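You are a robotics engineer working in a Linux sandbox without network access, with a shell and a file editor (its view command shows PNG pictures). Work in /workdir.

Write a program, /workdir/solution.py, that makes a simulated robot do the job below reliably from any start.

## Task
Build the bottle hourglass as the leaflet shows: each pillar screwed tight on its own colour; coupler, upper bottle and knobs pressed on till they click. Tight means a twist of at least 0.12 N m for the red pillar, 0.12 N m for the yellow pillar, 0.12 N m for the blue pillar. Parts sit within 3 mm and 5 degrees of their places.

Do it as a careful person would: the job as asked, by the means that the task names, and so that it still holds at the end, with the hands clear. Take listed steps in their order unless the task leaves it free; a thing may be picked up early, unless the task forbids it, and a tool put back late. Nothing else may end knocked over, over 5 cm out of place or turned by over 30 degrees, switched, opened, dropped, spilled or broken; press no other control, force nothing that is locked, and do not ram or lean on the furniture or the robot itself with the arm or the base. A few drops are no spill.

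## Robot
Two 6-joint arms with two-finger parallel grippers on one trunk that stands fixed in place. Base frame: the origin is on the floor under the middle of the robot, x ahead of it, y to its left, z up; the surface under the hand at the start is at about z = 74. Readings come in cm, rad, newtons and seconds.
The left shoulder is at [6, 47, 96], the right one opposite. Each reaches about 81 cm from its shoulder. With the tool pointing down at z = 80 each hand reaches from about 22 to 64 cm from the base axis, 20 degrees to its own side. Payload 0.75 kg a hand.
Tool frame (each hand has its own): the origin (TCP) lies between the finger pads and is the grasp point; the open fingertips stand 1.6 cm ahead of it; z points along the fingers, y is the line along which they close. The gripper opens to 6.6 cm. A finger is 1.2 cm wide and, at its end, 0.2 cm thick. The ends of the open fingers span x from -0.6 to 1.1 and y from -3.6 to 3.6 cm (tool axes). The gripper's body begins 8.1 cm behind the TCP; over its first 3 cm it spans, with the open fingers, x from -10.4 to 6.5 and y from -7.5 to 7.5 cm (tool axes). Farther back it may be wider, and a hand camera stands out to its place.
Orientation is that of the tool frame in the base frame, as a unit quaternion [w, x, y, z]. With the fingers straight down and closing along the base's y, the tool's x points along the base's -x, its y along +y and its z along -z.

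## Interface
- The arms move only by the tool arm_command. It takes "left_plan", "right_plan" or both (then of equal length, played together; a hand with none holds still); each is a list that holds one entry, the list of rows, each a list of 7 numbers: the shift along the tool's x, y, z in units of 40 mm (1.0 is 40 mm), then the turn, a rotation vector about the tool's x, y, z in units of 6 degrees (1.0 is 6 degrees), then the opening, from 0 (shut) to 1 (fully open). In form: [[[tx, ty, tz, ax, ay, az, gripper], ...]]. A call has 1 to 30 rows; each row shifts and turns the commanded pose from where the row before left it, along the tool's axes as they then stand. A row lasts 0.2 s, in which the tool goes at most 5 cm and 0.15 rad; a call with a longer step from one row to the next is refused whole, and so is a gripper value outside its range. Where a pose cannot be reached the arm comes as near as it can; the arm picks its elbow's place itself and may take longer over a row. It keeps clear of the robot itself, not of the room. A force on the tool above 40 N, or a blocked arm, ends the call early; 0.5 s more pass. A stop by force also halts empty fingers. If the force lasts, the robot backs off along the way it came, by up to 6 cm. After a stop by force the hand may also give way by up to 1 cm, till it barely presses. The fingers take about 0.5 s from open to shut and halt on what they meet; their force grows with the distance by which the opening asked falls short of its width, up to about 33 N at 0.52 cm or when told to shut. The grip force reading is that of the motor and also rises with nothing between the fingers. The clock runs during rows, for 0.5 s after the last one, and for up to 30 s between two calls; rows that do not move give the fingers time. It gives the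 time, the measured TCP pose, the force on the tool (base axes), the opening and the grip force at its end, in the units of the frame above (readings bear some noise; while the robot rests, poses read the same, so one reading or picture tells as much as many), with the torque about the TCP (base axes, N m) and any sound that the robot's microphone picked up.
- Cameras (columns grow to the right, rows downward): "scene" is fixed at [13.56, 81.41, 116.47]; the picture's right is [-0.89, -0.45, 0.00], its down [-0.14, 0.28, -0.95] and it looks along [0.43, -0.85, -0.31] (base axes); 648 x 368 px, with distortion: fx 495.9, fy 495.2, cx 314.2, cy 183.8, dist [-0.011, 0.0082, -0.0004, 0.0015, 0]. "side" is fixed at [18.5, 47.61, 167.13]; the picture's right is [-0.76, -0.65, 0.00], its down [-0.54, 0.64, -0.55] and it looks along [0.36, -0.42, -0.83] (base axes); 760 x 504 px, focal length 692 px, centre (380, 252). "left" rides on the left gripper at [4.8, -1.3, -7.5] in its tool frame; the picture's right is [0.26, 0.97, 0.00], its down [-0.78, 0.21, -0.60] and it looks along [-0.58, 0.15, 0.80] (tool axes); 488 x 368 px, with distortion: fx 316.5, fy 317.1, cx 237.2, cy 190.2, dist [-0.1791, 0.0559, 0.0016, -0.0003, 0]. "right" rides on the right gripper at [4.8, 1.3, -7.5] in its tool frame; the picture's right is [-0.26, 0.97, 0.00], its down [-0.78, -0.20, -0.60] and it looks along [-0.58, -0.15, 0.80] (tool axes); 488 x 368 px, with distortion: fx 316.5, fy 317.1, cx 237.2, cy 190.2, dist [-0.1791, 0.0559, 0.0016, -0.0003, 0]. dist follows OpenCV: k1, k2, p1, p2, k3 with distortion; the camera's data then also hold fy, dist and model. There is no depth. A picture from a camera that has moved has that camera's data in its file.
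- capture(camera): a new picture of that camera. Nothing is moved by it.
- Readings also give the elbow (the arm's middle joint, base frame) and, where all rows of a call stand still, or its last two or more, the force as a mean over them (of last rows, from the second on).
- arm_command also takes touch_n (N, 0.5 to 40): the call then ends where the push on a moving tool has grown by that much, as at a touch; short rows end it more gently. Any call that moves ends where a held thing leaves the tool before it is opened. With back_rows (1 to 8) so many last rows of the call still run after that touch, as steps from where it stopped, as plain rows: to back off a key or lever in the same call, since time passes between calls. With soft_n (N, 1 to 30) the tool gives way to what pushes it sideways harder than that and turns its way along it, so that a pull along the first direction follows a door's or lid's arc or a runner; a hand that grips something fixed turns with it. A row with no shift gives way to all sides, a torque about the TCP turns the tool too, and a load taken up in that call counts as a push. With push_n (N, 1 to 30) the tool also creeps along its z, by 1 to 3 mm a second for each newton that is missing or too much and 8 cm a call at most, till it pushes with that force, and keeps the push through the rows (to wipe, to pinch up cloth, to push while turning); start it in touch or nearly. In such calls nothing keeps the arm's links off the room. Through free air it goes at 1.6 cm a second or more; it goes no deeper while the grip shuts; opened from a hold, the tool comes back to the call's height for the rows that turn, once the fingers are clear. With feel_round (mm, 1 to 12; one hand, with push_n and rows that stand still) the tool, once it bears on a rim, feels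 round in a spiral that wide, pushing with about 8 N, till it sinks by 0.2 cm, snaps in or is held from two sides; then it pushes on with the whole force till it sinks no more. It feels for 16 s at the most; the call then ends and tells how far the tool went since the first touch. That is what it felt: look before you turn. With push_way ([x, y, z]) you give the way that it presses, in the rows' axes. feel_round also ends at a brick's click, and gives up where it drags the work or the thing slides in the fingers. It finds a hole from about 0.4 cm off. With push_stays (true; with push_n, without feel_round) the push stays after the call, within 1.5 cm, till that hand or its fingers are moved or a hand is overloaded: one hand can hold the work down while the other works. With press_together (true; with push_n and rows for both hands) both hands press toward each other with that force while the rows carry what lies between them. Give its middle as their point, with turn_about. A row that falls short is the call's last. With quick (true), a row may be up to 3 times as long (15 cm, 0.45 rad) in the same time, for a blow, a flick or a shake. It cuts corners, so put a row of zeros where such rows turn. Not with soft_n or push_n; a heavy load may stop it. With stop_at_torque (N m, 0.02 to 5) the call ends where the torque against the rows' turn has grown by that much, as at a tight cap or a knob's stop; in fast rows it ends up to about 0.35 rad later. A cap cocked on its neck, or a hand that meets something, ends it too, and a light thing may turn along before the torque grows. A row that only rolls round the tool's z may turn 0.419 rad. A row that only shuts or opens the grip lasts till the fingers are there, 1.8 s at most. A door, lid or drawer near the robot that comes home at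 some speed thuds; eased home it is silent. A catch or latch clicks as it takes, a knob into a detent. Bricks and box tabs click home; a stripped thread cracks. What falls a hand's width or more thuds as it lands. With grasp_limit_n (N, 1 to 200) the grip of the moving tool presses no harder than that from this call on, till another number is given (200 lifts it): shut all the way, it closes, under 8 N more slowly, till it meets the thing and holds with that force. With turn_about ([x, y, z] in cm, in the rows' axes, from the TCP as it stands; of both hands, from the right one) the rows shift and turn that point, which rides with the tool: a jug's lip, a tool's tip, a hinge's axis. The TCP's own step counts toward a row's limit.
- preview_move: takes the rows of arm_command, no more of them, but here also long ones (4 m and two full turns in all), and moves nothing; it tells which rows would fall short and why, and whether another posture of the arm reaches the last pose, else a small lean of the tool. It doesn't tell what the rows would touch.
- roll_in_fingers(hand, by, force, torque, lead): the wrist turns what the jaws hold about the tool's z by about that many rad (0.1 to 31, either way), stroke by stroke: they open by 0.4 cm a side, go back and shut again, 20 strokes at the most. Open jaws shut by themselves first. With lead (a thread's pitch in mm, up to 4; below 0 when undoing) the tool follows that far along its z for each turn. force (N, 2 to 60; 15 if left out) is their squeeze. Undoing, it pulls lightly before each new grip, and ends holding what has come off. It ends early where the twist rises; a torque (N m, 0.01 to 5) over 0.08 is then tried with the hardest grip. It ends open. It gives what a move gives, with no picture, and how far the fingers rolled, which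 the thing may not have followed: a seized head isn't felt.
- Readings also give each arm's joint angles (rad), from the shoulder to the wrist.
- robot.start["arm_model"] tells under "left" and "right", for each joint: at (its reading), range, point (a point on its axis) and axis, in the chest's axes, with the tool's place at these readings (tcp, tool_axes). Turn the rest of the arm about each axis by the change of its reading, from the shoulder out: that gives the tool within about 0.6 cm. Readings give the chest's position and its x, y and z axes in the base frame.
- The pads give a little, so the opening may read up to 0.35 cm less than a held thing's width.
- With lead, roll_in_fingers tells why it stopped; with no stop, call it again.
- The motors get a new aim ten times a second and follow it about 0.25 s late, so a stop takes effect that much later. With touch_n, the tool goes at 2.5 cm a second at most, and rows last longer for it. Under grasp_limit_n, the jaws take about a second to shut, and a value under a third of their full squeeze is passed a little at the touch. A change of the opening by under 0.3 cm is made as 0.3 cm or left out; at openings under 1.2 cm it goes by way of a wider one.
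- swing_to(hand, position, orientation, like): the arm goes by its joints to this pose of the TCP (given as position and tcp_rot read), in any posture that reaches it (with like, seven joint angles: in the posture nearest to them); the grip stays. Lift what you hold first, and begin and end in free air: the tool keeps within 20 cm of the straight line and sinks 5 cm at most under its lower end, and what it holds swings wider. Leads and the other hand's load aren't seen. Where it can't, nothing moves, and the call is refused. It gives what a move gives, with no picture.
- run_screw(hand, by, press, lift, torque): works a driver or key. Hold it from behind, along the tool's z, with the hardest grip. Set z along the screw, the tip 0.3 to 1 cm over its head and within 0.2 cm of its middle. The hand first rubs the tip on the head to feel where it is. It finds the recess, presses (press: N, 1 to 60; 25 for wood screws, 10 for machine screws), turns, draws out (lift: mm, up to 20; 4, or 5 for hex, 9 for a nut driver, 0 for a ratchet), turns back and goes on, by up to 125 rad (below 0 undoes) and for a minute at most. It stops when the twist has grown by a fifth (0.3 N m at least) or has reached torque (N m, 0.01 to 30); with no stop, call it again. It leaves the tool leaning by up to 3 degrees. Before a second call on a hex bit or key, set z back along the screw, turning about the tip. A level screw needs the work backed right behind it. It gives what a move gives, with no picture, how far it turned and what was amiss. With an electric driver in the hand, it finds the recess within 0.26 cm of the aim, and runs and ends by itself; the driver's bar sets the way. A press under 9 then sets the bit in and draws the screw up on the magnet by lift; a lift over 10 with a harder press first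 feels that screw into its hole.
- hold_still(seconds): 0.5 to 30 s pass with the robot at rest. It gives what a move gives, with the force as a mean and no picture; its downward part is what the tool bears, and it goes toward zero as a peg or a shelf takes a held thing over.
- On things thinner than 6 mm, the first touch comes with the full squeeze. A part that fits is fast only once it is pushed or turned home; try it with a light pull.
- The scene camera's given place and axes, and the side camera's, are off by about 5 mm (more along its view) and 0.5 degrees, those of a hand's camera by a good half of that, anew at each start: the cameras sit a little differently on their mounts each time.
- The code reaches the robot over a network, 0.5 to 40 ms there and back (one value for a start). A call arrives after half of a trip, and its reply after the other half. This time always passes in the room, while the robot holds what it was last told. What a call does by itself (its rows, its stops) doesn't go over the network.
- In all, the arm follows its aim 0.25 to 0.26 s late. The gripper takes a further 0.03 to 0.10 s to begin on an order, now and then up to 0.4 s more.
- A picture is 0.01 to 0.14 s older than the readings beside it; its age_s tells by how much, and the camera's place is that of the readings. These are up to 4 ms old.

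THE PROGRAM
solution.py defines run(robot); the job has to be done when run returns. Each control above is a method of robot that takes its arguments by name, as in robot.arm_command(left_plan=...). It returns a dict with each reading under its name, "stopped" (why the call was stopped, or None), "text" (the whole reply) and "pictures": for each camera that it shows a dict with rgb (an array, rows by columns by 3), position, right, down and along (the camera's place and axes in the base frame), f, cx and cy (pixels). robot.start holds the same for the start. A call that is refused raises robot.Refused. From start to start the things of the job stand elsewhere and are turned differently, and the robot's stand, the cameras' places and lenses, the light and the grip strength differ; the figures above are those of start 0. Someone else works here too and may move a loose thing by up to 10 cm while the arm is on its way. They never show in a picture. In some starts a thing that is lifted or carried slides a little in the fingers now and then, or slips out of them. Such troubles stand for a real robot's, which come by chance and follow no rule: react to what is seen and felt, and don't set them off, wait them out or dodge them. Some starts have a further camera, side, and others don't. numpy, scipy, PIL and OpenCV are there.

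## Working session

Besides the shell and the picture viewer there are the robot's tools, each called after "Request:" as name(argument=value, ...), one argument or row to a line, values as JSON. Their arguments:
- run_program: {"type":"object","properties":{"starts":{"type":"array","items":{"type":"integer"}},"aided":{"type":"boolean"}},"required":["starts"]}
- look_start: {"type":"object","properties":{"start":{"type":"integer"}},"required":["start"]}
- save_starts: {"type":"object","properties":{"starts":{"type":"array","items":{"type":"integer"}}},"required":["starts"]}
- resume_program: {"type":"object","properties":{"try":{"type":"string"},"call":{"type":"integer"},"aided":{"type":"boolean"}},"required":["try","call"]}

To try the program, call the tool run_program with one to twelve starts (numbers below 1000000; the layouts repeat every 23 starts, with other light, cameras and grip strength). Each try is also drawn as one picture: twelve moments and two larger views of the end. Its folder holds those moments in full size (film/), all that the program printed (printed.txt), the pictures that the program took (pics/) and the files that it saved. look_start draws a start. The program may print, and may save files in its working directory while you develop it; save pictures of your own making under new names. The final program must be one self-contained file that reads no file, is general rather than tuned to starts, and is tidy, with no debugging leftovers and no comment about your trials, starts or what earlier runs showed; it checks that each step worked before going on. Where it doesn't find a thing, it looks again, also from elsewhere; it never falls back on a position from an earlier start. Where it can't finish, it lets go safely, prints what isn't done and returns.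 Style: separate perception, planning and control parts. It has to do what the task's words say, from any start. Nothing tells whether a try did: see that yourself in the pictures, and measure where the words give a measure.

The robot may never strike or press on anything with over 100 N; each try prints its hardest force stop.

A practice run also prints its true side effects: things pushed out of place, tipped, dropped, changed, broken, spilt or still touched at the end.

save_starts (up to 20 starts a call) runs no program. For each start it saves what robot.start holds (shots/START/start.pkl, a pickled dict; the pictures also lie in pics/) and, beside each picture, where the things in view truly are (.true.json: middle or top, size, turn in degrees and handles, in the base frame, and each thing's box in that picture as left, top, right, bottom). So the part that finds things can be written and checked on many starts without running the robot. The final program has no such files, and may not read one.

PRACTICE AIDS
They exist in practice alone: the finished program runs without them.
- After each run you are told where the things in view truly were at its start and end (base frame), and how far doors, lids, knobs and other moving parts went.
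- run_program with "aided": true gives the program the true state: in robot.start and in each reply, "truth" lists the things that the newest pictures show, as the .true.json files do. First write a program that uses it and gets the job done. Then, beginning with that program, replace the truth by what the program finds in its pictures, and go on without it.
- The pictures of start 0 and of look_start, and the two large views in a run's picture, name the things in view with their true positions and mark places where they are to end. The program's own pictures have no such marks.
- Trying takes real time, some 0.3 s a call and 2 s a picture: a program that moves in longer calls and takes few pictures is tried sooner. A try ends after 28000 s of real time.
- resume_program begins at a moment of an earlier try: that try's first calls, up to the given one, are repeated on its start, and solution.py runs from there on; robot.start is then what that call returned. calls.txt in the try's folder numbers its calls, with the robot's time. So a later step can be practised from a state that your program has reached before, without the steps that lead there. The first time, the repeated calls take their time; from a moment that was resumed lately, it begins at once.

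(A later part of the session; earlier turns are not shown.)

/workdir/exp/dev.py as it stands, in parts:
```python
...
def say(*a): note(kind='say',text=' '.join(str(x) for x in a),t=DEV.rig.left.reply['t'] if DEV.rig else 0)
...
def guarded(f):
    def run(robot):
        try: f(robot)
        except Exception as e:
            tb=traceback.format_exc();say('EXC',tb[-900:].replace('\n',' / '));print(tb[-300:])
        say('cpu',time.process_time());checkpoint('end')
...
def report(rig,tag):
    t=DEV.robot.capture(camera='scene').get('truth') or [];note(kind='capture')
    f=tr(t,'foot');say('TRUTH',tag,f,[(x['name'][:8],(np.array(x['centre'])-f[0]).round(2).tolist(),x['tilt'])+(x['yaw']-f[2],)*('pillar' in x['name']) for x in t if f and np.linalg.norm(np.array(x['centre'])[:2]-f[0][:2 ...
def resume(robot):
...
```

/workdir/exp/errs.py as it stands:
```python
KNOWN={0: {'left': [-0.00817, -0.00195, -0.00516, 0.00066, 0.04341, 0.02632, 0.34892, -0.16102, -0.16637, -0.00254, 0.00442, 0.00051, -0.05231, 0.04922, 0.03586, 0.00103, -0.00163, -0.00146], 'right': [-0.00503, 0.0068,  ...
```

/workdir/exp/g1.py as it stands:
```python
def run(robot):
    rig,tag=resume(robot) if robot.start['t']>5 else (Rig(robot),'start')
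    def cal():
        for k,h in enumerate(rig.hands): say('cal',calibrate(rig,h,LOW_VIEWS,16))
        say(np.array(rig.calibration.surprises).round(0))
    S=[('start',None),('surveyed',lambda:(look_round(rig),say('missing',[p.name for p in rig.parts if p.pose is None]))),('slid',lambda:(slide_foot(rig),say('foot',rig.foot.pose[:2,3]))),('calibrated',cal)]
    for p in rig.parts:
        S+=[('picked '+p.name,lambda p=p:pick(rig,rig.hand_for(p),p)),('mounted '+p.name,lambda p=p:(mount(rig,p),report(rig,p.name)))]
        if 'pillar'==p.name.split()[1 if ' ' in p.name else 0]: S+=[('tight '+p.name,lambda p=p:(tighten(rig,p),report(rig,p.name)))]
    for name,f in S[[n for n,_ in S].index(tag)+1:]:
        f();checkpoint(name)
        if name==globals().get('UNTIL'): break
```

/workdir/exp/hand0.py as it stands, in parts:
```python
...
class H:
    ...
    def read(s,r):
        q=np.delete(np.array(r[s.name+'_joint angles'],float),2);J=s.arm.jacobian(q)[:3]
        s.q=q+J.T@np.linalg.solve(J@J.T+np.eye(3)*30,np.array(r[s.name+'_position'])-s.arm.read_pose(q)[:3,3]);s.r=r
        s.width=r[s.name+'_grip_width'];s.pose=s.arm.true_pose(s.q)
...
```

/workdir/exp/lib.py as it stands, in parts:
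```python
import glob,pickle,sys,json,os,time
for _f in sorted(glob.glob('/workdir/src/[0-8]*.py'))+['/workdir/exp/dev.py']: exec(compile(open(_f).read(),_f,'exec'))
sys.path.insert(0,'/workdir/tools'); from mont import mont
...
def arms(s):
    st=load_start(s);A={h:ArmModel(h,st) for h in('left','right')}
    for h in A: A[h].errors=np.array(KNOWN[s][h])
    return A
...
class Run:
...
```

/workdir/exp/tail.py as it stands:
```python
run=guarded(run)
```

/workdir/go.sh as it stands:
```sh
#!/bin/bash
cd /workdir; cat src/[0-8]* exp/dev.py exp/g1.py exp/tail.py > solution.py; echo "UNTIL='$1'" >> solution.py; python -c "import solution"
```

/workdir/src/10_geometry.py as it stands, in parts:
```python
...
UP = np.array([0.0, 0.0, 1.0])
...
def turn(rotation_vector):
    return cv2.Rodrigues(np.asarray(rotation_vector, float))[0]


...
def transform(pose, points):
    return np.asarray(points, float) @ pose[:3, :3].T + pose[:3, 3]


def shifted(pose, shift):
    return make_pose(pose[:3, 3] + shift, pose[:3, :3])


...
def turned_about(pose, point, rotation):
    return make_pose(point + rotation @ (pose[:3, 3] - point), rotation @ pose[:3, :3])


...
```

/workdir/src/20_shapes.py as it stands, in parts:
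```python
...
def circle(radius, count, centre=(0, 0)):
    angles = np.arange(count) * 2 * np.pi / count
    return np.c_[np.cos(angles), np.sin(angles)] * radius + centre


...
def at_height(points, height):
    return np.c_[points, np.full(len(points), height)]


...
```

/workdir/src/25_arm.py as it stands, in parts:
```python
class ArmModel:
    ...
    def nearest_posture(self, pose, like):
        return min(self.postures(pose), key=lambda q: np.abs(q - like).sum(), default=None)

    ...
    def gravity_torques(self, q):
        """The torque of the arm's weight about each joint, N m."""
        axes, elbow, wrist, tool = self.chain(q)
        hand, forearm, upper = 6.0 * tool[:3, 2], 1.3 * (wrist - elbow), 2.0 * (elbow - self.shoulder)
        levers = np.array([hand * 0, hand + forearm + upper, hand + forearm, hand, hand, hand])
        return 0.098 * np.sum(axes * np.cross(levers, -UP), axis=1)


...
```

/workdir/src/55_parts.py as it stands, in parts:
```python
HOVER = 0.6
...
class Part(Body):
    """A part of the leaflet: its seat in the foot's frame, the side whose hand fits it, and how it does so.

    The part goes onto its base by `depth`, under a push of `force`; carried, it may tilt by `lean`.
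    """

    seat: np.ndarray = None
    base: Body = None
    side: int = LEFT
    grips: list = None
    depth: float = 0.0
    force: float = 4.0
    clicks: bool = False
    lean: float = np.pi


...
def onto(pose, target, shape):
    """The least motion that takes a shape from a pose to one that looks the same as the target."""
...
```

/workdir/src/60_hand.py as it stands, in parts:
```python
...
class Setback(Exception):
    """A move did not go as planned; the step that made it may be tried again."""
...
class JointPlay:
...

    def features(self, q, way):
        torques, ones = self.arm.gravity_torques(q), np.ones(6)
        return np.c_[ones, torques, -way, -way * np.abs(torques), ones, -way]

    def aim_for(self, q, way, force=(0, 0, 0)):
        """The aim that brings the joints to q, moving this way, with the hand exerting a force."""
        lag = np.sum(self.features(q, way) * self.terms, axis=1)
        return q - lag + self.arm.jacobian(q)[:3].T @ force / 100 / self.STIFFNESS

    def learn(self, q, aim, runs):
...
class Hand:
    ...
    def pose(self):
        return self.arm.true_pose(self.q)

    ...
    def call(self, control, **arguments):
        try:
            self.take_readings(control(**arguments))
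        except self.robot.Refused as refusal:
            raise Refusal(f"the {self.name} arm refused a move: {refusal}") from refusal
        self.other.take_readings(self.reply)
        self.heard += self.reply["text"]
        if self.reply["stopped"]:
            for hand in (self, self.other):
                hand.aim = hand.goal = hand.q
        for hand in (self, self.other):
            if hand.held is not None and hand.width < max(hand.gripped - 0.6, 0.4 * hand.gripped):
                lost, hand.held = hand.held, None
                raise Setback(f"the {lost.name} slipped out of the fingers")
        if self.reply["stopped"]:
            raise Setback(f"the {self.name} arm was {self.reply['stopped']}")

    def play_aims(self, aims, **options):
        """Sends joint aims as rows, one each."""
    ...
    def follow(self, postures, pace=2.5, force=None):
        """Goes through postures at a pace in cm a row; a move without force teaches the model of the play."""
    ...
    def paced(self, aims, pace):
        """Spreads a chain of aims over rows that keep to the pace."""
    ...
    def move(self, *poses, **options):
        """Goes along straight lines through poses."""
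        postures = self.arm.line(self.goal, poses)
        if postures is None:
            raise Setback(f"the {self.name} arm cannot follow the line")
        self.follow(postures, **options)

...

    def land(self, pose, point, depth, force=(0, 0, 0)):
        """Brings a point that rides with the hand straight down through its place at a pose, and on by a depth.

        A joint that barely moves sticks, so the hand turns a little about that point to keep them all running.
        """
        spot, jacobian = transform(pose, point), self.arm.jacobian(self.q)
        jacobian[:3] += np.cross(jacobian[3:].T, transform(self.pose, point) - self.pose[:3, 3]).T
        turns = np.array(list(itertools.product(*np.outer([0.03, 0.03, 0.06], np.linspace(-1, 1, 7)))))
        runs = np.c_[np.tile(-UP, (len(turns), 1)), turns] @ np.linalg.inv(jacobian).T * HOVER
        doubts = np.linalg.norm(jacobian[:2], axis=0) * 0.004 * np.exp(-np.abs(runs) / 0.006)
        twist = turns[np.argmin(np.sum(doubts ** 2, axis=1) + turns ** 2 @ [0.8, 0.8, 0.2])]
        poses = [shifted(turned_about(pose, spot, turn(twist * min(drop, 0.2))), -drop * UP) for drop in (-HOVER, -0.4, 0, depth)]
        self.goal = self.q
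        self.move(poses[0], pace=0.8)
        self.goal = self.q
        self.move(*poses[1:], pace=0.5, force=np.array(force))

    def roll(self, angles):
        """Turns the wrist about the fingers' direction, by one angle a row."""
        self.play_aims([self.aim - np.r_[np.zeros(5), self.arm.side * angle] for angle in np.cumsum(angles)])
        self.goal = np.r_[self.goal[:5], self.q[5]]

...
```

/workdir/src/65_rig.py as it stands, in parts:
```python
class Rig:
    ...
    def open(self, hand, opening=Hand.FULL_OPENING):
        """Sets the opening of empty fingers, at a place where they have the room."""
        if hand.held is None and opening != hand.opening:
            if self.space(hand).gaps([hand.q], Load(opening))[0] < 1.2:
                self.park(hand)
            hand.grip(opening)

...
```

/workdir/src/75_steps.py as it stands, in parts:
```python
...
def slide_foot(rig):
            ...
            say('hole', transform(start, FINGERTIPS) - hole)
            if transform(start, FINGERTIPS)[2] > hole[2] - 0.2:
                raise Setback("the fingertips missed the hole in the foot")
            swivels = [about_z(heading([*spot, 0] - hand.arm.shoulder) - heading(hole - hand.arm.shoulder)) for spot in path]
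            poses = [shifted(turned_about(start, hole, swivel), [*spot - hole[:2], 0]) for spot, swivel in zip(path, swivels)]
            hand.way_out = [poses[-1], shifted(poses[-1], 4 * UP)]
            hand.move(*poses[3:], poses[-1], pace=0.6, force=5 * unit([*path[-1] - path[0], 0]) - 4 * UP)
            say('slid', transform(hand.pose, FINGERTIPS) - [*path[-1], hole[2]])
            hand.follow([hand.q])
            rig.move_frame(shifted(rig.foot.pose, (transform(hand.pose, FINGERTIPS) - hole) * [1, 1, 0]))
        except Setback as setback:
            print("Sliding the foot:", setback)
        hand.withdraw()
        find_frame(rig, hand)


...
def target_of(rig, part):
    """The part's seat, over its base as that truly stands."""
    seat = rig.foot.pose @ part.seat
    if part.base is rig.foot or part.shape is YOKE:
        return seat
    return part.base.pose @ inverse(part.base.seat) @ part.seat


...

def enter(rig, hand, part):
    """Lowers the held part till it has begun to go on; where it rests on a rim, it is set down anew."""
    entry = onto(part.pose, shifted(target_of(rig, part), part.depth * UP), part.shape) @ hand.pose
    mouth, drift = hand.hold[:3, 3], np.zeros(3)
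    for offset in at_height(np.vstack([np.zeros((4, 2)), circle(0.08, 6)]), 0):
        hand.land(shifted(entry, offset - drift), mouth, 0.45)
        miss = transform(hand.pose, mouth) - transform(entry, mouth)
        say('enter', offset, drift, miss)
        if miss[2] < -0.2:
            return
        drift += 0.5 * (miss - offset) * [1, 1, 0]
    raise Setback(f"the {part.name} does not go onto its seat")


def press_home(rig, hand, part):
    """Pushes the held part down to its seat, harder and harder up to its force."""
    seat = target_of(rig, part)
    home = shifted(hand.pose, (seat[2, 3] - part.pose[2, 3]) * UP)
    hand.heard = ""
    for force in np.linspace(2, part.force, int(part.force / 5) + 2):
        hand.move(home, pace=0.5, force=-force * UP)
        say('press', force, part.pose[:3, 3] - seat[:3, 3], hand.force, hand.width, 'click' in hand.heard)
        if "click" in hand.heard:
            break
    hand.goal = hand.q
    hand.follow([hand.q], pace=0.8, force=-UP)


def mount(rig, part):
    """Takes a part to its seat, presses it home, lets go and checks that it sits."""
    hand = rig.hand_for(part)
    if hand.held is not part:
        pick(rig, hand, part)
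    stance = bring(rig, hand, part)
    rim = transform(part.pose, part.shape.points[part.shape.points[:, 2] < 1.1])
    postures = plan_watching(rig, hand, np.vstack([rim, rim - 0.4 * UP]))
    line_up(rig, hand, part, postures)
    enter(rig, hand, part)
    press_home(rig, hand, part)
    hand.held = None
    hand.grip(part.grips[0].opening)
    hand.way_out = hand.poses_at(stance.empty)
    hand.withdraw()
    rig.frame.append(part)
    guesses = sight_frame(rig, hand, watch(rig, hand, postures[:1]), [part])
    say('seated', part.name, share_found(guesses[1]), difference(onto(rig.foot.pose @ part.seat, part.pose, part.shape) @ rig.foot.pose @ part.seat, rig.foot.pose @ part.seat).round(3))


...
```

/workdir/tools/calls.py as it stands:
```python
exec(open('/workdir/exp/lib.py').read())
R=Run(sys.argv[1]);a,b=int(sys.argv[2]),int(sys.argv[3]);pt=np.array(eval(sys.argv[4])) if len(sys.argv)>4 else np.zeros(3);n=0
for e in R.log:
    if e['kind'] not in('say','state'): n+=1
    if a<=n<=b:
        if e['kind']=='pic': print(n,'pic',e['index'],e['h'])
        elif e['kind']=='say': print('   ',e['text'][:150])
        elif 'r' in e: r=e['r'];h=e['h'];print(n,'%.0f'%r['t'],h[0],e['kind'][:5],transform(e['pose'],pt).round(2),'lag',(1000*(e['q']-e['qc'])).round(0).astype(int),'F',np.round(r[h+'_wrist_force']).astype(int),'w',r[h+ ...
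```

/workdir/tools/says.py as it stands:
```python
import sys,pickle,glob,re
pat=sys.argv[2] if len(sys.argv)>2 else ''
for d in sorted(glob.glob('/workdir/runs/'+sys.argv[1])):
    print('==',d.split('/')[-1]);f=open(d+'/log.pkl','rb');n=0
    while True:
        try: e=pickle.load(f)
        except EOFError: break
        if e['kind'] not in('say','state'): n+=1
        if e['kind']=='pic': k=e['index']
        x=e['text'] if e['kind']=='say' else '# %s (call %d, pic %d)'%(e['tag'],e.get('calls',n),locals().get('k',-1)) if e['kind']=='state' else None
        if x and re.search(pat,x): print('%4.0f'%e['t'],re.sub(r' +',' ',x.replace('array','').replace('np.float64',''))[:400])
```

```bash
cd /workdir; python tools/calls.py 046_start0 88 108 | cut -c1-160; cat tools/sight.py; cat tools/show.py | head -30
```

```text
88 572 r rows [ 28.9   -7.98 101.35] lag [ -5  25  18 -11  -3  12] F [ 0 -1 -4] w 0.4 
89 574 r swing [ 34.72   6.4  102.23] lag [0 0 0 0 0 0] F [-12 -12  -2] w 0.4 
90 pic 8 right
91 581 r rows [34.81  6.27 81.01] lag [ -4   4  21 -15  -3  12] F [-10 -10   3] w 0.4 
92 581 r rows [34.77  6.22 80.06] lag [ -4   6  23 -15  -4   9] F [ -9 -10   4] w 0.4 
93 583 l rows [ 29.8   33.1  107.77] lag [ 3 13  4 -2  6  0] F [ 1 -4  1] w 6.59 
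94 586 l swing [37.86 14.27 81.04] lag [0 0 0 0 0 0] F [-7  3  4] w 6.59 
95 pic 9 left
96 587 l swing [33.4  19.58 80.56] lag [0 0 0 0 0 0] F [ 6 -3 -5] w 6.59 
97 588 l swing [31.01 14.07 80.62] lag [0 0 0 0 0 0] F [ 4 -2 -5] w 6.59 
98 pic 10 left
99 pic 11 right
100 590 r rows [34.62  6.49 79.57] lag [ -4  14  -3 -16   2   4] F [-4 -6  2] w 0.4 
101 592 r rows [34.9   6.74 79.31] lag [-9  9 10 -3  5  1] F [-10 -12   6] w 0.4 
    enter [0. 0. 0.] [0. 0. 0.] [0.28 0.06 0.02]
102 593 r rows [34.57  6.55 79.91] lag [  5  42  -3 -11   2   1] F [11 11 -6] w 0.4 
103 594 r rows [34.61  6.71 79.2 ] lag [-7  9 11 -5  5 -1] F [ -9 -12   5] w 0.4 
    enter [0. 0. 0.] [0.14 0.03 0.  ] [ 0.    0.02 -0.09]
104 596 r rows [34.54  6.58 79.86] lag [  6  44  -5 -10   2   7] F [11 11 -5] w 0.4 
105 597 r rows [34.66  6.65 79.11] lag [-8  9 15 -1  2 -3] F [ -9 -11   5] w 0.4 
    enter [0. 0. 0.] [0.14 0.04 0.  ] [ 0.04 -0.04 -0.18]
106 599 r rows [34.57  6.49 79.93] lag [  5  39  -1 -16   0   5] F [ 3  4 -5] w 0.4 
107 600 r rows [34.72  6.73 79.18] lag [-8  9 12 -3  0 -1] F [-11 -11   6] w 0.4 
    enter [0. 0. 0.] [0.16 0.02 0.  ] [ 0.11  0.05 -0.11]
108 601 r rows [34.56  6.62 79.87] lag [  6  46 -12 -13   4   5] F [10 11 -6] w 0.4 
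exec(open('/workdir/exp/lib.py').read())
# sight.py RUN ownpic nwatched half_cm [z] : redo sight_frame and draw
R=Run(sys.argv[1]);i=int(sys.argv[2]);n=int(sys.argv[3]);half=float(sys.argv[4]);Ps=[R.pic(k) for k in [i]+list(range(i-n,i))];rig=Ps[0].rig;hand=getattr(rig,R.pics[i]['h'])
hand.shoot=lambda:Ps[0];part=hand.held or rig.frame[-1];loose=[part] if hand.held is None else [part.base]*(part.base is not rig.foot)
p0=part.pose;G=sight_frame(rig,hand,Ps[1:],loose);print([round(share_found(g),2) for g in G],'foot',difference(rig.foot.pose,make_pose([0,0,74],about_z(heading(rig.foot.pose[:,0])))).round(3),'moved',difference(part.pose,p0).round(3))
print('rel',(part.pose[:3,3]-(rig.foot.pose@part.seat)[:3,3]).round(2),part.pose[:3,2].round(3))
c=part.pose[:3,3]+UP*float(sys.argv[5] if len(sys.argv)>5 else 0)
mont([draw(Ps[0],rig.things,1)]+[draw(P,rig.things,5,crop=(c,half,368)) for P in Ps[1:]],3,'/workdir/v/a.png')
exec(open('/workdir/exp/lib.py').read())
R=Run(sys.argv[1]);s=float(sys.argv[3]);idx=[int(a) for a in sys.argv[4:] if a!='m'] or range(len(R.pics));ims=[]
for i in idx:
    P=R.pic(i);im=draw(P,P.rig.things if 'm' in sys.argv else [],max(s,1),gamma=0.85)
    ims.append(im if s>=1 else cv2.resize(im,None,fx=s,fy=s,interpolation=cv2.INTER_AREA))
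mont(ims,int(sys.argv[2]),'/workdir/v/a.png',[f"{i} {R.pics[i]['h']} {R.pics[i]['t']}" for i in idx])
```

```bash
cd /workdir; python tools/sight.py 046_start0 11 2 4 1; python -c "
exec(open('exp/lib.py').read())
R=Run('046*');print([(t['centre'],t['tilt']) for t in R.pics[11]['truth'] if 'cup' in t['name'] or 'foot' in t['name']])"
```

```text
[np.float64(0.74), np.float64(0.55)] foot [32.43  5.51 -0.05  0.   -0.   -0.  ] moved [ 0.14 -0.07 -0.04  0.03 -0.02  0.01]
rel [ 0.21 -0.25  1.56] [-0.03 -0.03  1.  ]
[([32.3, 5.0, 75.1], 0), ([32.4, 4.8, 78.1], 2), ([44.2, -34.7, 75.7], 180)]
```

View /workdir/v/a.png

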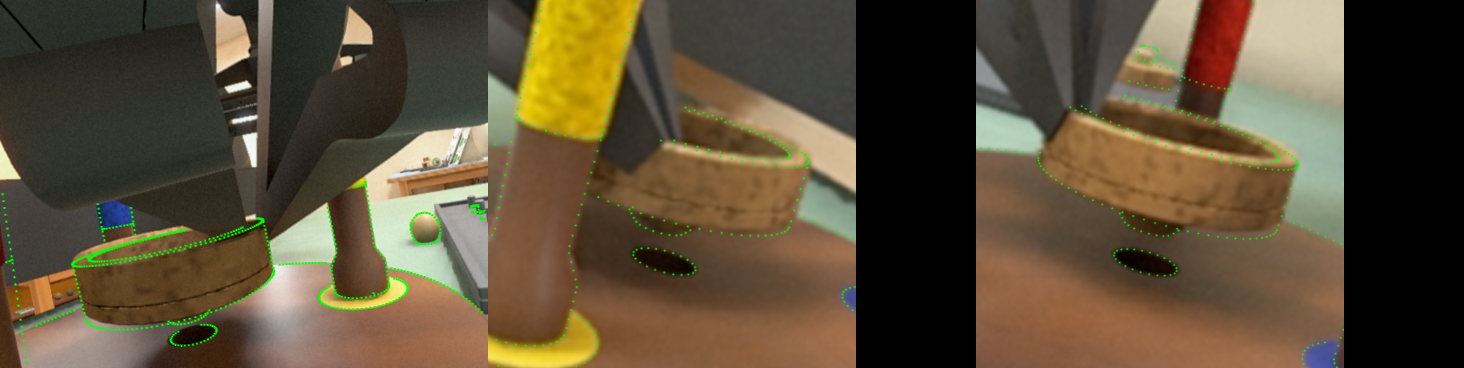

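```bash
cd /workdir; python - <<'EOF'
s=open('src/60_hand.py').read()
a=s.index("    def land(self");b=s.index("    def roll(self")
s=s[:a]+'''    def stirring(self, point):
        """The slight turn about a point of the hand that keeps all joints running while it sinks by 1 cm.

        A joint that barely moves sticks, and the hand then neither finds its way nor gives.
        """
        jacobian = self.arm.jacobian(self.q)
        jacobian[:3] += np.cross(jacobian[3:].T, self.pose[:3, :3] @ point).T
        turns = np.array(list(itertools.product(*np.outer([0.03, 0.03, 0.06], np.linspace(-1, 1, 7)))))
        runs = np.c_[np.tile(-UP, (len(turns), 1)), turns] @ np.linalg.inv(jacobian).T
        doubts = np.linalg.norm(jacobian[:2], axis=0) * 0.004 * np.exp(-np.abs(runs) / 0.01)
        return turns[np.argmin(np.sum(doubts ** 2, axis=1) + turns ** 2 @ [0.8, 0.8, 0.2])]

    def land(self, pose, point, depth):
        """Brings a point of the hand straight down through its place at a pose, and on by a depth."""
        spot, stir = transform(pose, point), self.stirring(point)
        poses = [shifted(turned_about(pose, spot, turn(stir * min(drop, 0.2))), -drop * UP) for drop in (-HOVER, -0.4, 0, depth)]
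        self.goal = self.q
        self.move(poses[0], pace=0.8)
        self.goal = self.q
        self.move(*poses[1:], pace=0.5, force=np.zeros(3))

    def press(self, pose, point, force, sway=0.5):
        """Pushes down at a pose with a force, swaying about a point of the hand."""
        spot, stir = transform(pose, point), self.stirring(point)
        self.goal = self.q
        self.move(*[turned_about(pose, spot, turn(stir * sway * side)) for side in (-1, 1, 0)], pace=0.5, force=-force * UP)

'''+s[b:]
open('src/60_hand.py','w').write(s)
s=open('src/75_steps.py').read()
a=s.index("def enter(");b=s.index("def mount(")
s=s[:a]+'''def enter(rig, hand, part):
    """Lowers the held part till it has begun to go on; where it rests on a rim, it is set down anew."""
    entry = onto(part.pose, shifted(target_of(rig, part), part.depth * UP), part.shape) @ hand.pose
    mouth, drift = hand.hold[:3, 3], np.zeros(3)
    for offset in at_height(np.vstack([np.zeros((4, 2)), circle(0.08, 6)]), 0):
        hand.land(shifted(entry, offset - drift), mouth, 0.45)
        miss = transform(hand.pose, mouth) - transform(entry, mouth)
        say('enter', offset, drift, miss)
        if miss[2] > -0.25 and np.linalg.norm((miss - offset)[:2]) < 0.2:
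            hand.press(shifted(entry, offset - drift - 0.4 * UP), mouth, 3)
            say('stir', transform(hand.pose, mouth) - transform(entry, mouth), hand.force)
        if transform(hand.pose, mouth)[2] < transform(entry, mouth)[2] - 0.25:
            return
        drift += 0.5 * (miss - offset) * [1, 1, 0]
    raise Setback(f"the {part.name} does not go onto its seat")


def press_home(rig, hand, part):
    """Pushes the held part down to its seat, harder and harder up to its force."""
    seat = target_of(rig, part)
    home = onto(part.pose, seat, part.shape) @ hand.pose
    hand.heard = ""
    for force in np.linspace(2, part.force, int(part.force / 5) + 2):
        hand.press(home, hand.hold[:3, 3], force, 0.3)
        say('press', force, part.pose[:3, 3] - seat[:3, 3], hand.force, hand.width, 'click' in hand.heard)
        if "click" in hand.heard or not part.clicks and part.pose[2, 3] < seat[2, 3] + 0.08:
            break
    hand.goal = hand.q
    hand.follow([hand.q], pace=0.8, force=-UP)


'''+s[b:]
open('src/75_steps.py','w').write(s)
s=open('src/55_parts.py').read()
s=s.replace("force: float = 4.0","force: float = 8.0")
open('src/55_parts.py','w').write(s)
EOF
./go.sh 'mounted empty bottle'
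```

```text
(no output)
```

Request:
resume_program(
  try="046_start0",
  call=463,
  aided=true,
)

```text
start 0: the program ran to its end; ended at 801 s after 154 calls; force stops 0; side effects: none; picture: runs/047_start0/film.png
truly, at the start (base frame, cm): hourglass foot middle [48.5, -2.0, 75.1], turned -175.0 degrees; brass collar middle [55.7, 34.2, 75.0], turned -33.0 degrees; brass collar middle [52.1, 29.6, 75.0], turned 156.0 degrees; brass collar middle [59.3, 28.3, 75.0], turned 40.0 degrees; three-armed yoke middle [51.6, 18.5, 76.0], turned 90.0 degrees; cork cup middle [56.2, -39.0, 75.7], turned 158.0 degrees; cork cup middle [44.2, -34.7, 75.7], turned -88.0 degrees; sand-filled mini bottle middle [58.0, -21.0, 79.1], turned -74.0 degrees; red pillar middle [65.0, 24.0, 86.0], turned -90.0 degrees; ball knob middle [60.5, 20.6, 75.7], turned -84.0 degrees; yellow pillar middle [65.0, 16.0, 86.0], turned -90.0 degrees; ball knob middle [39.0, 24.1, 75.1], turned 58.0 degrees; blue pillar middle [65.0, 32.0, 86.0], turned -90.0 degrees; ball knob middle [64.8, 38.4, 75.1], turned -118.0 degrees; neck coupler middle [64.7, -35.6, 76.1], turned -172.0 degrees; empty mini bottle middle [60.6, -29.7, 79.1], turned -83.0 degrees
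truly, at the end (base frame, cm): hourglass foot middle [32.1, 5.1, 75.1], turned -174.0 degrees; brass collar middle [55.7, 34.2, 75.0], turned -33.0 degrees; brass collar middle [52.1, 29.6, 75.0], turned 156.0 degrees; brass collar middle [59.3, 28.3, 75.0], turned 40.0 degrees; three-armed yoke middle [51.6, 18.5, 76.0], turned 90.0 degrees; cork cup middle [32.1, 5.1, 76.4], turned -119.0 degrees; cork cup middle [44.2, -34.7, 75.7], turned -88.0 degrees; sand-filled mini bottle middle [32.2, 5.0, 81.1], turned -61.0 degrees; red pillar middle [32.7, -0.4, 86.8], turned -122.0 degrees; ball knob middle [60.5, 20.6, 75.7], turned -84.0 degrees; yellow pillar middle [36.6, 8.4, 86.8], turned -105.0 degrees; ball knob middle [39.0, 24.1, 75.1], turned 58.0 degrees; blue pillar middle [27.0, 7.4, 86.8], turned -145.0 degrees; ball knob middle [64.8, 38.4, 75.1], turned -118.0 degrees; neck coupler middle [32.1, 5.0, 85.7], turned -94.0 degrees; empty mini bottle middle [31.9, 5.0, 90.3], turned -9.0 degrees
resumed /workdir/runs/046_start0 picked lower cup 0.0021
```

```bash
cd /workdir; python tools/says.py '047_*' | cut -c1-330
```

```text
== 047_start0
 568 SETBACK the right arm refused a move: it found no way there; nothing moved
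 591 enter [0. 0. 0.] [0. 0. 0.] [ 0.06 0.06 -0.21]
 593 stir [-0.07 -0.16 -0.73] [ 9.9 13.6 -5.6]
 595 press 2.0 [-0.04 -0.11 0.01] [ 9.7 9.9 -2. ] 0.4 False
 600 seated lower cup 0.6544027310942317 [ 0.04 -0.09 -0.07 -0.01 0. -0. ]
 600 TRUTH lower cup (([32.2, 4.9, 75.1]), 0, -173.0) [('cork cup', [0.0, 0.0, 1.3], 0), ('red pill', [0.7, -5.6, 11.7], 0, 52.0), ('yellow p', [4.5, 3.4, 11.7], 0, 69.0), ('blue pil', [-5.1, 2.2, 11.7], 0, 29.0)]
 600 # mounted lower cup (call 23, pic 5)
 620 # picked sand bottle (call 39, pic 9)
 636 enter [0. 0. 0.] [0. 0. 0.] [ 0.07 -0.01 -0.36]
 638 press 2.0 [-0.13 0.07 0.08] [ 1.4 7.2 -3.5] 1.8 False
 640 press 5.0 [-0.25 -0.04 0.11] [ 2.1 8.7 -1.4] 1.8 False
 643 press 8.0 [-0.35 -0.03 0.11] [1.3 7.4 2.7] 1.8 False
 648 seated sand bottle 0.8307674862636811 [-0.12 0. -0.01 -0.01 0. 0. ]
 648 TRUTH sand bottle (([32.2, 4.9, 75.1]), 0, -173.0) [('cork cup', [0.0, 0.0, 1.3], 0), ('sand-fil', [-0.1, 0.0, 6.0], 0), ('red pill', [0.7, -5.6, 11.7], 0, 52.0), ('yellow p', [4.5, 3.4, 11.7], 0, 69.0), ('blue pil', [-5.1, 2.2, 11.7], 0, 29.0)]
 648 # mounted sand bottle (call 61, pic 15)
 672 # picked coupler (call 78, pic 19)
 678 SETBACK the right arm refused a move: it found no way there; nothing moved
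 704 enter [0. 0. 0.] [0. 0. 0.] [ 0.37 -0.06 0.03]
 706 enter [0. 0. 0.] [ 0.19 -0.03 0. ] [ 0.31 -0.04 0.04]
 710 enter [0. 0. 0.] [ 0.34 -0.05 0. ] [ 0.05 -0.08 -0.16]
 712 stir [-0.12 -0.18 -0.35] [ 6.4 3.8 -1. ]
 715 press 2.0 [ 0.24 -0.02 0.61] [5.7 2.6 0.2] 2.63 False
 718 press 6.0 [ 0.1 -0.13 0.47] [4.8 1.4 4.9] 2.63 False
 720 press 10.0 [ 0.12 -0.43 0. ] [5.1 0.5 7.1] 2.63 False
 723 press 14.0 [ 0.16 -0.57 -0.09] [ 5.5 2.2 10. ] 2.63 False
 726 press 18.0 [ 0.18 -0.83 -0.15] [ 6.7 3.6 14.5] 2.63 False
 729 press 22.0 [ 0.14 -0.83 -0.19] [ 5.1 0.6 19.8] 2.63 False
 732 press 26.0 [ 0.13 -1. -0.57] [ 4.1 -0.1 24.8] 2.63 False
 737 seated coupler 0.42927773479070924 [ 0.26 -0.8 -0.29 -0.06 -0.09 -0. ]
 737 TRUTH coupler (([32.1, 5.1, 75.1]), 0, -174.0) [('cork cup', [0.0, 0.0, 1.3], 0), ('sand-fil', [0.1, 0.0, 6.0], 0), ('red pill', [0.6, -5.5, 11.7], 0, 52.0), ('yellow p', [4.5, 3.3, 11.7], 0, 69.0), ('blue pil', [-5.1, 2.3, 11.7], 0, 29.0), ('neck cou', [0.0, 0.0, 10.6], 2)]
 737 # mounted coupler (call 114, pic 25)
 756 # picked empty bottle (call 128, pic 29)
 779 enter [0. 0. 0.] [0. 0. 0.] [ 0.01 -0.07 -0.5 ]
 782 press 2.0 [0. 0.05 0.19] [-6.2 -9.7 1. ] 4.21 False
 784 press 6.0 [0.05 0.06 0.17] [-5.1 -6.5 6.7] 4.21 False
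 786 press 10.0 [ 0.08 -0.01 0.15] [-4.6 -5.8 9.8] 4.21 False
 788 press 14.0 [ 0.09 -0.15 0.08] [-4.6 -4.5 14.5] 4.21 False
 790 press 18.0 [ 0.04 -0.39 -0.01] [-3.9 -4.6 16.6] 4.21 False
 792 press 22.0 [ 0.05 -0.59 -0.01] [-5.7 -7.4 20.6] 4.21 False
 794 press 26.0 [ 0.06 -0.65 0. ] [-6.8 -8.4 24.3] 4.21 False
 799 seated empty bottle 0.701004601879879 [ 0.1 -0.1 -0.01 0.01 -0.05 0. ]
 799 TRUTH empty bottle (([32.1, 5.1, 75.1]), 0, -174.0) [('cork cup', [0.0, 0.0, 1.3], 0), ('sand-fil', [0.1, -0.1, 6.0], 0), ('red pill', [0.6, -5.5, 11.7], 0, 52.0), ('yellow p', [4.5, 3.3, 11.7], 0, 69.0), ('blue pil', [-5.1, 2.3, 11.7], 0, 29.0), ('neck cou', [0.0, -0.1, 10.6], 2), ('empty mi', [-0.2, -0.1, 15.2], 2)]
 799 # mounted empty bottle (call 154, pic 35)
 799 cpu 27.795871568
 799 # end (call 154, pic 35)
```

```bash
cd /workdir; python - <<'EOF'
exec(open('exp/lib.py').read())
R=Run('047*');E=[e for e in R.log if 'r' in e]
import re,collections
print(E[-8]['r']['text']);print(E[-8]['r'].keys())
C=collections.Counter()
for e in E:
    for l in e['r']['text'].split('\n'):
        k=re.sub(r'[-\d.]+','',l)[:60];C[k]+=1
print([k for k,v in C.items() if v<len(E)/3])
for e in E:
    if set(e['r'])-set(E[0]['r']): print(e['r']['t'],{k:e['r'][k] for k in set(e['r'])-set(E[0]['r'])})
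EOF
python tools/calls.py 047_start0 96 110 | cut -c1-160 | grep -v '^ '
```

```text
t: 785.9
left_position: [31.41, 12.7, 90.26]
left_tcp_rot: [0.297, 0.608, 0.685, -0.273]
left_wrist_force: [-2.4, 1.1, 2.3]
left_wrist_torque: [0.01, 0.0, 0.0]
left_grip_width: 6.59
left_gripper_force: 0.0
left_joint angles: [0.688, 0.129, 0.0, 2.229, 1.365, 0.559, -1.904]
left_elbow: [13.51, 40.8, 125.01]
right_position: [31.75, 4.71, 93.98]
right_tcp_rot: [-0.183, 0.697, -0.678, -0.146]
right_wrist_force: [-4.6, -5.8, 9.8]
right_wrist_torque: [0.01, 0.0, -0.1]
right_grip_width: 4.21
right_gripper_force: 33.1
right_joint angles: [1.044, 0.527, 0.0, 1.285, 0.241, 0.908, -0.665]
right_elbow: [16.21, -29.5, 118.89]
right joints allow a turn about the tool's z of: [3.665, -2.269]
chest position: [0.02, 0.0, 96.0]
chest axes: [[1.0, 0.0, 0.0001], [0.0, 1.0, 0.0], [-0.0001, 0.0, 1.0]]
dict_keys(['stopped', 'text', 't', 'left_position', 'left_tcp_rot', 'left_wrist_force', 'left_wrist_torque', 'left_grip_width', 'left_gripper_force', 'left_joint angles', 'left_elbow', 'right_position', 'right_tcp_rot', 'right_wrist_force', 'right_wrist_torque', 'right_grip_width', 'right_gripper_force', 'right_joint angles', 'right_elbow', "right joints allow a turn about the tool's z of", 'chest position', 'chest axes'])
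['left_mean force: [, , ]', 'right_mean force: [, , ]', "left joints allow a turn about the tool's z of: [, ]", 'heard: snap']
571.9 {"right joints allow a turn about the tool's z of": [4.363, -1.571]}
580.8 {"right joints allow a turn about the tool's z of": [4.887, -1.047]}
581.9 {"right joints allow a turn about the tool's z of": [4.887, -1.047]}
583.2 {"left joints allow a turn about the tool's z of": [2.967, -2.967], 'left_mean force': [3.99, -2.18, 2.62], 'right_mean force': [-7.93, -8.89, 3.71]}
589.4 {"right joints allow a turn about the tool's z of": [4.887, -1.047]}
590.9 {"right joints allow a turn about the tool's z of": [4.887, -1.047]}
593.0 {"right joints allow a turn about the tool's z of": [4.887, -1.047]}
594.9 {"right joints allow a turn about the tool's z of": [4.887, -1.047]}
595.8 {"right joints allow a turn about the tool's z of": [4.887, -1.047]}
597.1 {'left_mean force': [-2.9, 1.15, 2.75], "right joints allow a turn about the tool's z of": [4.887, -1.047], 'right_mean force': [8.37, 10.0, -4.64]}
600.2 {"right joints allow a turn about the tool's z of": [4.887, -1.047]}
605.1 {'left_mean force': [-2.06, 0.89, 2.22], "right joints allow a turn about the tool's z of": [2.967, -2.967], 'right_mean force': [3.94, 2.24, 3.52]}
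610.9 {'left_mean force': [-1.44, 0.69, 1.79], "right joints allow a turn about the tool's z of": [2.443, -3.491], 'right_mean force': [9.55, 4.73, -2.36]}
615.2 {"right joints allow a turn about the tool's z of": [3.142, -2.967]}
616.0 {"right joints allow a turn about the tool's z of": [3.142, -2.967]}
617.1 {"right joints allow a turn about the tool's z of": [3.142, -2.967]}
618.4 {'left_mean force': [-1.09, 0.42, 1.35], "right joints allow a turn about the tool's z of": [3.142, -2.967], 'right_mean force': [0.0, 0.69, -1.32]}
619.9 {"right joints allow a turn about the tool's z of": [3.142, -2.967]}
627.2 {"right joints allow a turn about the tool's z of": [3.316, -2.094]}
634.7 {"right joints allow a turn about the tool's z of": [3.316, -2.269]}
636.1 {"right joints allow a turn about the tool's z of": [3.142, -1.92]}
638.4 {"right joints allow a turn about the tool's z of": [3.142, -2.094]}
640.3 {"right joints allow a turn about the tool's z of": [3.142, -1.92]}
642.8 {"right joints allow a turn about the tool's z of": [3.142, -1.92]}
643.9 {"right joints allow a turn about the tool's z of": [3.142, -2.094]}
645.0 {'left_mean force': [3.2, -1.9, -3.55], "right joints allow a turn about the tool's z of": [3.142, -2.094], 'right_mean force': [1.78, 6.03, -4.34]}
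648.2 {"right joints allow a turn about the tool's z of": [3.84, -2.094]}
650.8 {'left_mean force': [2.49, -1.51, -3.17], "right joints allow a turn about the tool's z of": [3.84, -2.094], 'right_mean force': [1.74, 6.28, -2.82]}
663.2 {'left_mean force': [1.93, -0.78, -2.3], "right joints allow a turn about the tool's z of": [2.443, -3.491], 'right_mean force': [-0.86, -0.97, -3.86]}
667.6 {"right joints allow a turn about the tool's z of": [2.793, -3.142]}
668.8 {"right joints allow a turn about the tool's z of": [2.793, -3.316]}
670.1 {'left_mean force': [1.49, -0.57, -1.83], "right joints allow a turn about the tool's z of": [2.793, -3.316], 'right_mean force': [0.2, -0.51, -0.89]}
671.6 {"right joints allow a turn about the tool's z of": [2.793, -3.316]}
682.0 {"right joints allow a turn about the tool's z of": [1.396, -4.538]}
686.5 {"right joints allow a turn about the tool's z of": [1.92, -4.014]}
702.0 {"right joints allow a turn about the tool's z of": [1.92, -4.014]}
703.7 {"right joints allow a turn about the tool's z of": [1.92, -4.014]}
704.8 {"right joints allow a turn about the tool's z of": [1.92, -4.014]}
706.5 {"right joints allow a turn about the tool's z of": [1.92, -4.014]}
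707.8 {"right joints allow a turn about the tool's z of": [1.92, -4.014]}
709.6 {"right joints allow a turn about the tool's z of": [1.92, -4.014]}
712.0 {"right joints allow a turn about the tool's z of": [1.92, -4.014]}
714.7 {"right joints allow a turn about the tool's z of": [2.094, -4.014]}
717.6 {"right joints allow a turn about the tool's z of": [2.094, -4.014]}
720.5 {"right joints allow a turn about the tool's z of": [2.094, -4.014], 'heard': 'snap'}
723.4 {"right joints allow a turn about the tool's z of": [2.094, -4.014]}
726.1 {"right joints allow a turn about the tool's z of": [2.094, -4.014]}
729.0 {"right joints allow a turn about the tool's z of": [2.094, -4.014]}
731.9 {"right joints allow a turn about the tool's z of": [2.094, -4.014]}
734.0 {"right joints allow a turn about the tool's z of": [1.92, -4.014]}
735.3 {'left_mean force': [-0.88, 0.6, 1.47], "right joints allow a turn about the tool's z of": [1.92, -4.014], 'right_mean force': [2.86, 1.62, -3.13]}
737.4 {"right joints allow a turn about the tool's z of": [2.094, -3.84]}
740.5 {'left_mean force': [-0.55, 0.51, 0.97], "right joints allow a turn about the tool's z of": [2.094, -3.84], 'right_mean force': [5.1, 5.81, -4.34]}
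748.7 {'left_mean force': [-0.87, 0.25, 0.86], "right joints allow a turn about the tool's z of": [2.443, -3.491], 'right_mean force': [7.95, 2.38, -2.33]}
751.9 {"right joints allow a turn about the tool's z of": [2.967, -3.142]}
752.8 {"right joints allow a turn about the tool's z of": [2.967, -3.142]}
754.1 {'left_mean force': [-0.33, 0.41, 0.75], "right joints allow a turn about the tool's z of": [2.967, -3.142], 'right_mean force': [-9.32, -3.59, 1.57]}
756.0 {"right joints allow a turn about the tool's z of": [2.967, -3.142]}
763.3 {"right joints allow a turn about the tool's z of": [3.665, -2.269]}
777.9 {"right joints allow a turn about the tool's z of": [3.665, -2.269]}
779.0 {"right joints allow a turn about the tool's z of": [3.665, -2.269]}
782.0 {"right joints allow a turn about the tool's z of": [3.665, -2.269]}
784.0 {"right joints allow a turn about the tool's z of": [3.665, -2.269]}
785.9 {"right joints allow a turn about the tool's z of": [3.665, -2.269]}
787.8 {"right joints allow a turn about the tool's z of": [3.665, -2.269]}
789.7 {"right joints allow a turn about the tool's z of": [3.665, -2.269], 'heard': 'snap'}
791.6 {"right joints allow a turn about the tool's z of": [3.665, -2.269]}
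793.5 {"right joints allow a turn about the tool's z of": [3.665, -2.269]}
795.4 {"right joints allow a turn about the tool's z of": [3.665, -2.269]}
796.7 {'left_mean force': [-1.36, 0.72, 1.76], "right joints allow a turn about the tool's z of": [3.665, -2.269], 'right_mean force': [-2.27, -3.6, 0.62]}
799.0 {"right joints allow a turn about the tool's z of": [3.665, -2.269]}
96 704 r rows [32.79  4.99 88.44] lag [-2  1 14 -4  1 10] F [-6 -9  7] w 2.63 
97 705 r rows [32.36  4.95 88.8 ] lag [-15  41  -5 -20  -6   7] F [ 7  5 -6] w 2.63 
98 706 r rows [32.71  5.01 88.46] lag [-2  1 13 -5  4  7] F [ -7 -10   6] w 2.63 
99 708 r rows [32.18  4.87 88.89] lag [-16  36   4  -8  -1   1] F [ 7  6 -5] w 2.63 
100 710 r rows [32.47  4.98 88.26] lag [-1  3 16 -6  4  9] F [-6 -9  5] w 2.63 
101 712 r rows [32.26  4.92 88.08] lag [-16  26  -6 -13  -1  17] F [ 6  4 -1] w 2.63 
102 715 r rows [32.61  5.04 87.63] lag [-14  21  -3  -2  -2   5] F [6 3 0] w 2.63 
103 718 r rows [32.45  4.96 87.5 ] lag [-12  10 -10  -3  -5  14] F [5 1 5] w 2.63 
104 720 r rows [32.44  4.71 87.05] lag [-14   4 -13   2  -8  12] F [5 0 7] w 2.63 
105 723 r rows [32.46  4.58 86.96] lag [-16  -5 -17  22 -18   3] F [ 6  2 10] w 2.63 
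106 726 r rows [32.43  4.38 86.91] lag [-15 -21 -22   9 -16  19] F [ 7  4 14] w 2.63 
107 729 r rows [32.36  4.38 86.88] lag [-15 -28 -31  19 -26  14] F [ 5  1 20] w 2.63 
108 732 r rows [32.32  4.25 86.51] lag [-15 -34 -40  18 -30   9] F [ 4  0 25] w 2.63 
109 734 r rows [32.21  4.22 86.57] lag [-8 29  4 -6  6  4] F [ 5  4 -3] w 2.63 
110 735 r rows [32.18  4.2  86.55] lag [ -8  29   3 -11   6   5] F [ 1  1 -4] w 3.31 
```

```bash
cd /workdir
python - <<'EOF'
s=open('src/60_hand.py').read()
s=s.replace('''    def features(self, q, way):
        torques, ones = self.arm.gravity_torques(q), np.ones(6)
        return np.c_[ones, torques, -way, -way * np.abs(torques), ones, -way]
''','''    def features(self, q, way, exerted=0):
        torques, ones = self.arm.gravity_torques(q), np.ones(6)
        return np.c_[ones, torques, -way, -way * np.abs(torques - exerted), ones, -way]
''')
s=s.replace('''        lag = np.sum(self.features(q, way) * self.terms, axis=1)
        return q - lag + self.arm.jacobian(q)[:3].T @ force / 100 / self.STIFFNESS
''','''        exerted = self.arm.jacobian(q)[:3].T @ force / 100
        return q - np.sum(self.features(q, way, exerted) * self.terms, axis=1) + exerted / self.STIFFNESS
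''')
s=s.replace('self.heard += self.reply["text"]','self.heard += str(self.reply.get("heard", ""))')
s=s.replace('''    def roll(self, angles):''','''    def push(self, pose, force):
        """Pushes straight down at a pose with a force."""
        q = self.arm.nearest_posture(pose, self.q)
        self.way = np.clip(self.arm.jacobian(q)[:3].T @ (-force * UP) / 30, -1, 1)
        self.play_aims(self.paced([self.aim, self.play.aim_for(q, self.way, -force * UP)], 0.4))
        self.goal = self.q

    def relax(self):
        """Lets the joints' aims go back to where the hand stands."""
        self.way, self.goal = np.zeros(6), self.q
        self.play_aims(self.paced([self.aim, self.play.aim_for(self.q, self.way)], 0.8))

    def roll(self, angles):''')
s=s.replace('def press(self, pose, point, force, sway=0.5):','def work_in(self, pose, point, force, sway):')
open('src/60_hand.py','w').write(s)
s=open('src/75_steps.py').read()
s=s.replace("hand.press(shifted(entry, offset - drift - 0.4 * UP), mouth, 3)","hand.work_in(shifted(entry, offset - drift - 0.4 * UP), mouth, 3, 0.5)")
s=s.replace("drift += 0.5 * (miss - offset) * [1, 1, 0]","drift += np.clip(4 * np.linalg.norm((miss - offset)[:2]), 0.4, 0.85) * (miss - offset) * [1, 1, 0]")
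s=s.replace("            hand.follow([hand.q])\n","            hand.relax()\n")
a=s.index("def press_home(");b=s.index("def mount(")
s=s[:a]+'''def press_home(rig, hand, part):
    """Pushes the held part down, harder and harder, till it clicks or is at its seat; tells whether it is."""
    seat = target_of(rig, part)
    home, hand.heard = onto(part.pose, seat, part.shape) @ hand.pose, ""
    aim = home
    for force in np.arange(2, part.force + 1, 3):
        if force < 6:
            hand.work_in(aim, hand.hold[:3, 3], force, 0.3)
        else:
            hand.push(aim, force)
        miss = (hand.pose - home)[:3, 3]
        say('press', force, miss, hand.force, hand.width, hand.heard)
        seated = "snap" in hand.heard or "click" in hand.heard if part.clicks else miss[2] < 0.15
        if seated:
            break
        aim = shifted(aim, -0.7 * miss * [1, 1, 0])
    hand.relax()
    part.pose = seat
    return seated


'''+s[b:]
s=s.replace('''    press_home(rig, hand, part)
    hand.held = None
''','''    press_home(rig, hand, part)
    hand.held, part.pose = None, target_of(rig, part)
''').replace("    part.pose = seat\n","")
open('src/75_steps.py','w').write(s)
EOF
python - <<'EOF'
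exec(open('/workdir/exp/lib.py').read())
a=arms(0)['right'];q=np.array([0.8,0.9,0.9,0.5,1.2,0]);print(a.gravity_torques(q),a.jacobian(q)[:3].T@(-10*UP)/100)
EOF
```

```text
[ 0.    9.15  3.82 -0.26  0.06  0.  ] [ 0.    5.98  3.26 -0.87  0.2  -0.  ]
```

```bash
cd /workdir; sed -i "s/tb\[-900:\]/tb[-420:]/; s/;print(tb\[-300:\])//" exp/dev.py; python - <<'EOF'
s=open('/workdir/exp/dev.py').read()
s=s.replace("for x in t if f and np.linalg.norm(np.array(x['centre'])[:2]-f[0][:2])<8 and 'foot' not in x['name']])","for x in t if f and np.linalg.norm(np.array(x['centre'])[:2]-f[0][:2])<8 and 'foot' not in x['name'] and (tag=='all' or any(w in x['name'] for w in tag.split()[:2] if len(w)>2))])")
open('/workdir/exp/dev.py','w').write(s)
EOF
./go.sh ''
```

```text
(no output)
```

Request:
resume_program(
  try="047_start0",
  call=541,
  aided=true,
)

```text
start 0: the program ran to its end; ended at 673 s after 0 calls; force stops 0; side effects: hourglass coupler is still touched; picture: runs/048_start0/film.png
truly, at the start (base frame, cm): hourglass foot middle [48.5, -2.0, 75.1], turned -175.0 degrees; brass collar middle [55.7, 34.2, 75.0], turned -33.0 degrees; brass collar middle [52.1, 29.6, 75.0], turned 156.0 degrees; brass collar middle [59.3, 28.3, 75.0], turned 40.0 degrees; three-armed yoke middle [51.6, 18.5, 76.0], turned 90.0 degrees; cork cup middle [56.2, -39.0, 75.7], turned 158.0 degrees; cork cup middle [44.2, -34.7, 75.7], turned -88.0 degrees; sand-filled mini bottle middle [58.0, -21.0, 79.1], turned -74.0 degrees; red pillar middle [65.0, 24.0, 86.0], turned -90.0 degrees; ball knob middle [60.5, 20.6, 75.7], turned -84.0 degrees; yellow pillar middle [65.0, 16.0, 86.0], turned -90.0 degrees; ball knob middle [39.0, 24.1, 75.1], turned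 58.0 degrees; blue pillar middle [65.0, 32.0, 86.0], turned -90.0 degrees; ball knob middle [64.8, 38.4, 75.1], turned -118.0 degrees; neck coupler middle [64.7, -35.6, 76.1], turned -172.0 degrees; empty mini bottle middle [60.6, -29.7, 79.1], turned -83.0 degrees
truly, at the end (base frame, cm): hourglass foot middle [32.3, 5.0, 75.1], turned -173.0 degrees; brass collar middle [55.7, 34.2, 75.0], turned -33.0 degrees; brass collar middle [52.1, 29.6, 75.0], turned 156.0 degrees; brass collar middle [59.3, 28.3, 75.0], turned 40.0 degrees; three-armed yoke middle [51.6, 18.5, 76.0], turned 90.0 degrees; cork cup middle [32.2, 5.0, 76.4], turned -119.0 degrees; cork cup middle [44.2, -34.7, 75.7], turned -88.0 degrees; sand-filled mini bottle middle [32.2, 4.9, 81.1], turned -63.0 degrees; red pillar middle [33.0, -0.6, 86.8], turned -120.0 degrees; ball knob middle [60.5, 20.6, 75.7], turned -84.0 degrees; yellow pillar middle [36.7, 8.4, 86.8], turned -103.0 degrees; ball knob middle [39.0, 24.1, 75.1], turned 58.0 degrees; blue pillar middle [27.1, 7.1, 86.8], turned -143.0 degrees; ball knob middle [64.8, 38.4, 75.1], turned -118.0 degrees; neck coupler middle [55.9, -37.5, 84.2], turned -172.0 degrees; empty mini bottle middle [60.5, -29.6, 79.1], turned -83.0 degrees
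resumed /workdir/runs/047_start0 picked coupler 0.31
```

```bash
cd /workdir; python tools/says.py '048_*' | cut -c1-450
```

```text
== 048_start0
 672 EXC try: f(robot) / ~^^^^^^^ / File "solution.py", line 2244, in run / rig,tag=resume(robot) if robot.start['t']>5 else (Rig(robot),'start') / ~~~~~~^^^^^^^ / File "solution.py", line 2236, in resume / miss,_,d,tag,rig=min(C);DEV.rig=rig;print('resumed',d,tag,round(miss,4));assert miss<0.05 / ^^^^^^^^^ / AssertionError / 
 672 cpu 0.504603199
 672 # end (call 0, pic -1)
```

```bash
cd /workdir; cat tools/says.py; sed -n '536,544p' runs/047_start0/calls.txt; head -3 runs/047_start0/calls.txt
```

```text
import sys,pickle,glob,re
pat=sys.argv[2] if len(sys.argv)>2 else ''
for d in sorted(glob.glob('/workdir/runs/'+sys.argv[1])):
    print('==',d.split('/')[-1]);f=open(d+'/log.pkl','rb');n=0
    while True:
        try: e=pickle.load(f)
        except EOFError: break
        if e['kind'] not in('say','state'): n+=1
        if e['kind']=='pic': k=e['index']
        x=e['text'] if e['kind']=='say' else '# %s (call %d, pic %d)'%(e['tag'],e.get('calls',n),locals().get('k',-1)) if e['kind']=='state' else None
        if x and re.search(pat,x): print('%4.0f'%e['t'],re.sub(r' +',' ',x.replace('array','').replace('np.float64',''))[:400])
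536 667.6 s arm_command
537 667.6 s capture
538 668.8 s arm_command
539 670.1 s arm_command
540 671.6 s arm_command
541 672.9 s swing_to
542 675.5 s swing_to
543 676.6 s swing_to
544 676.6 s capture
1 1.7 s swing_to
2 3.1 s swing_to
3 3.1 s capture
```

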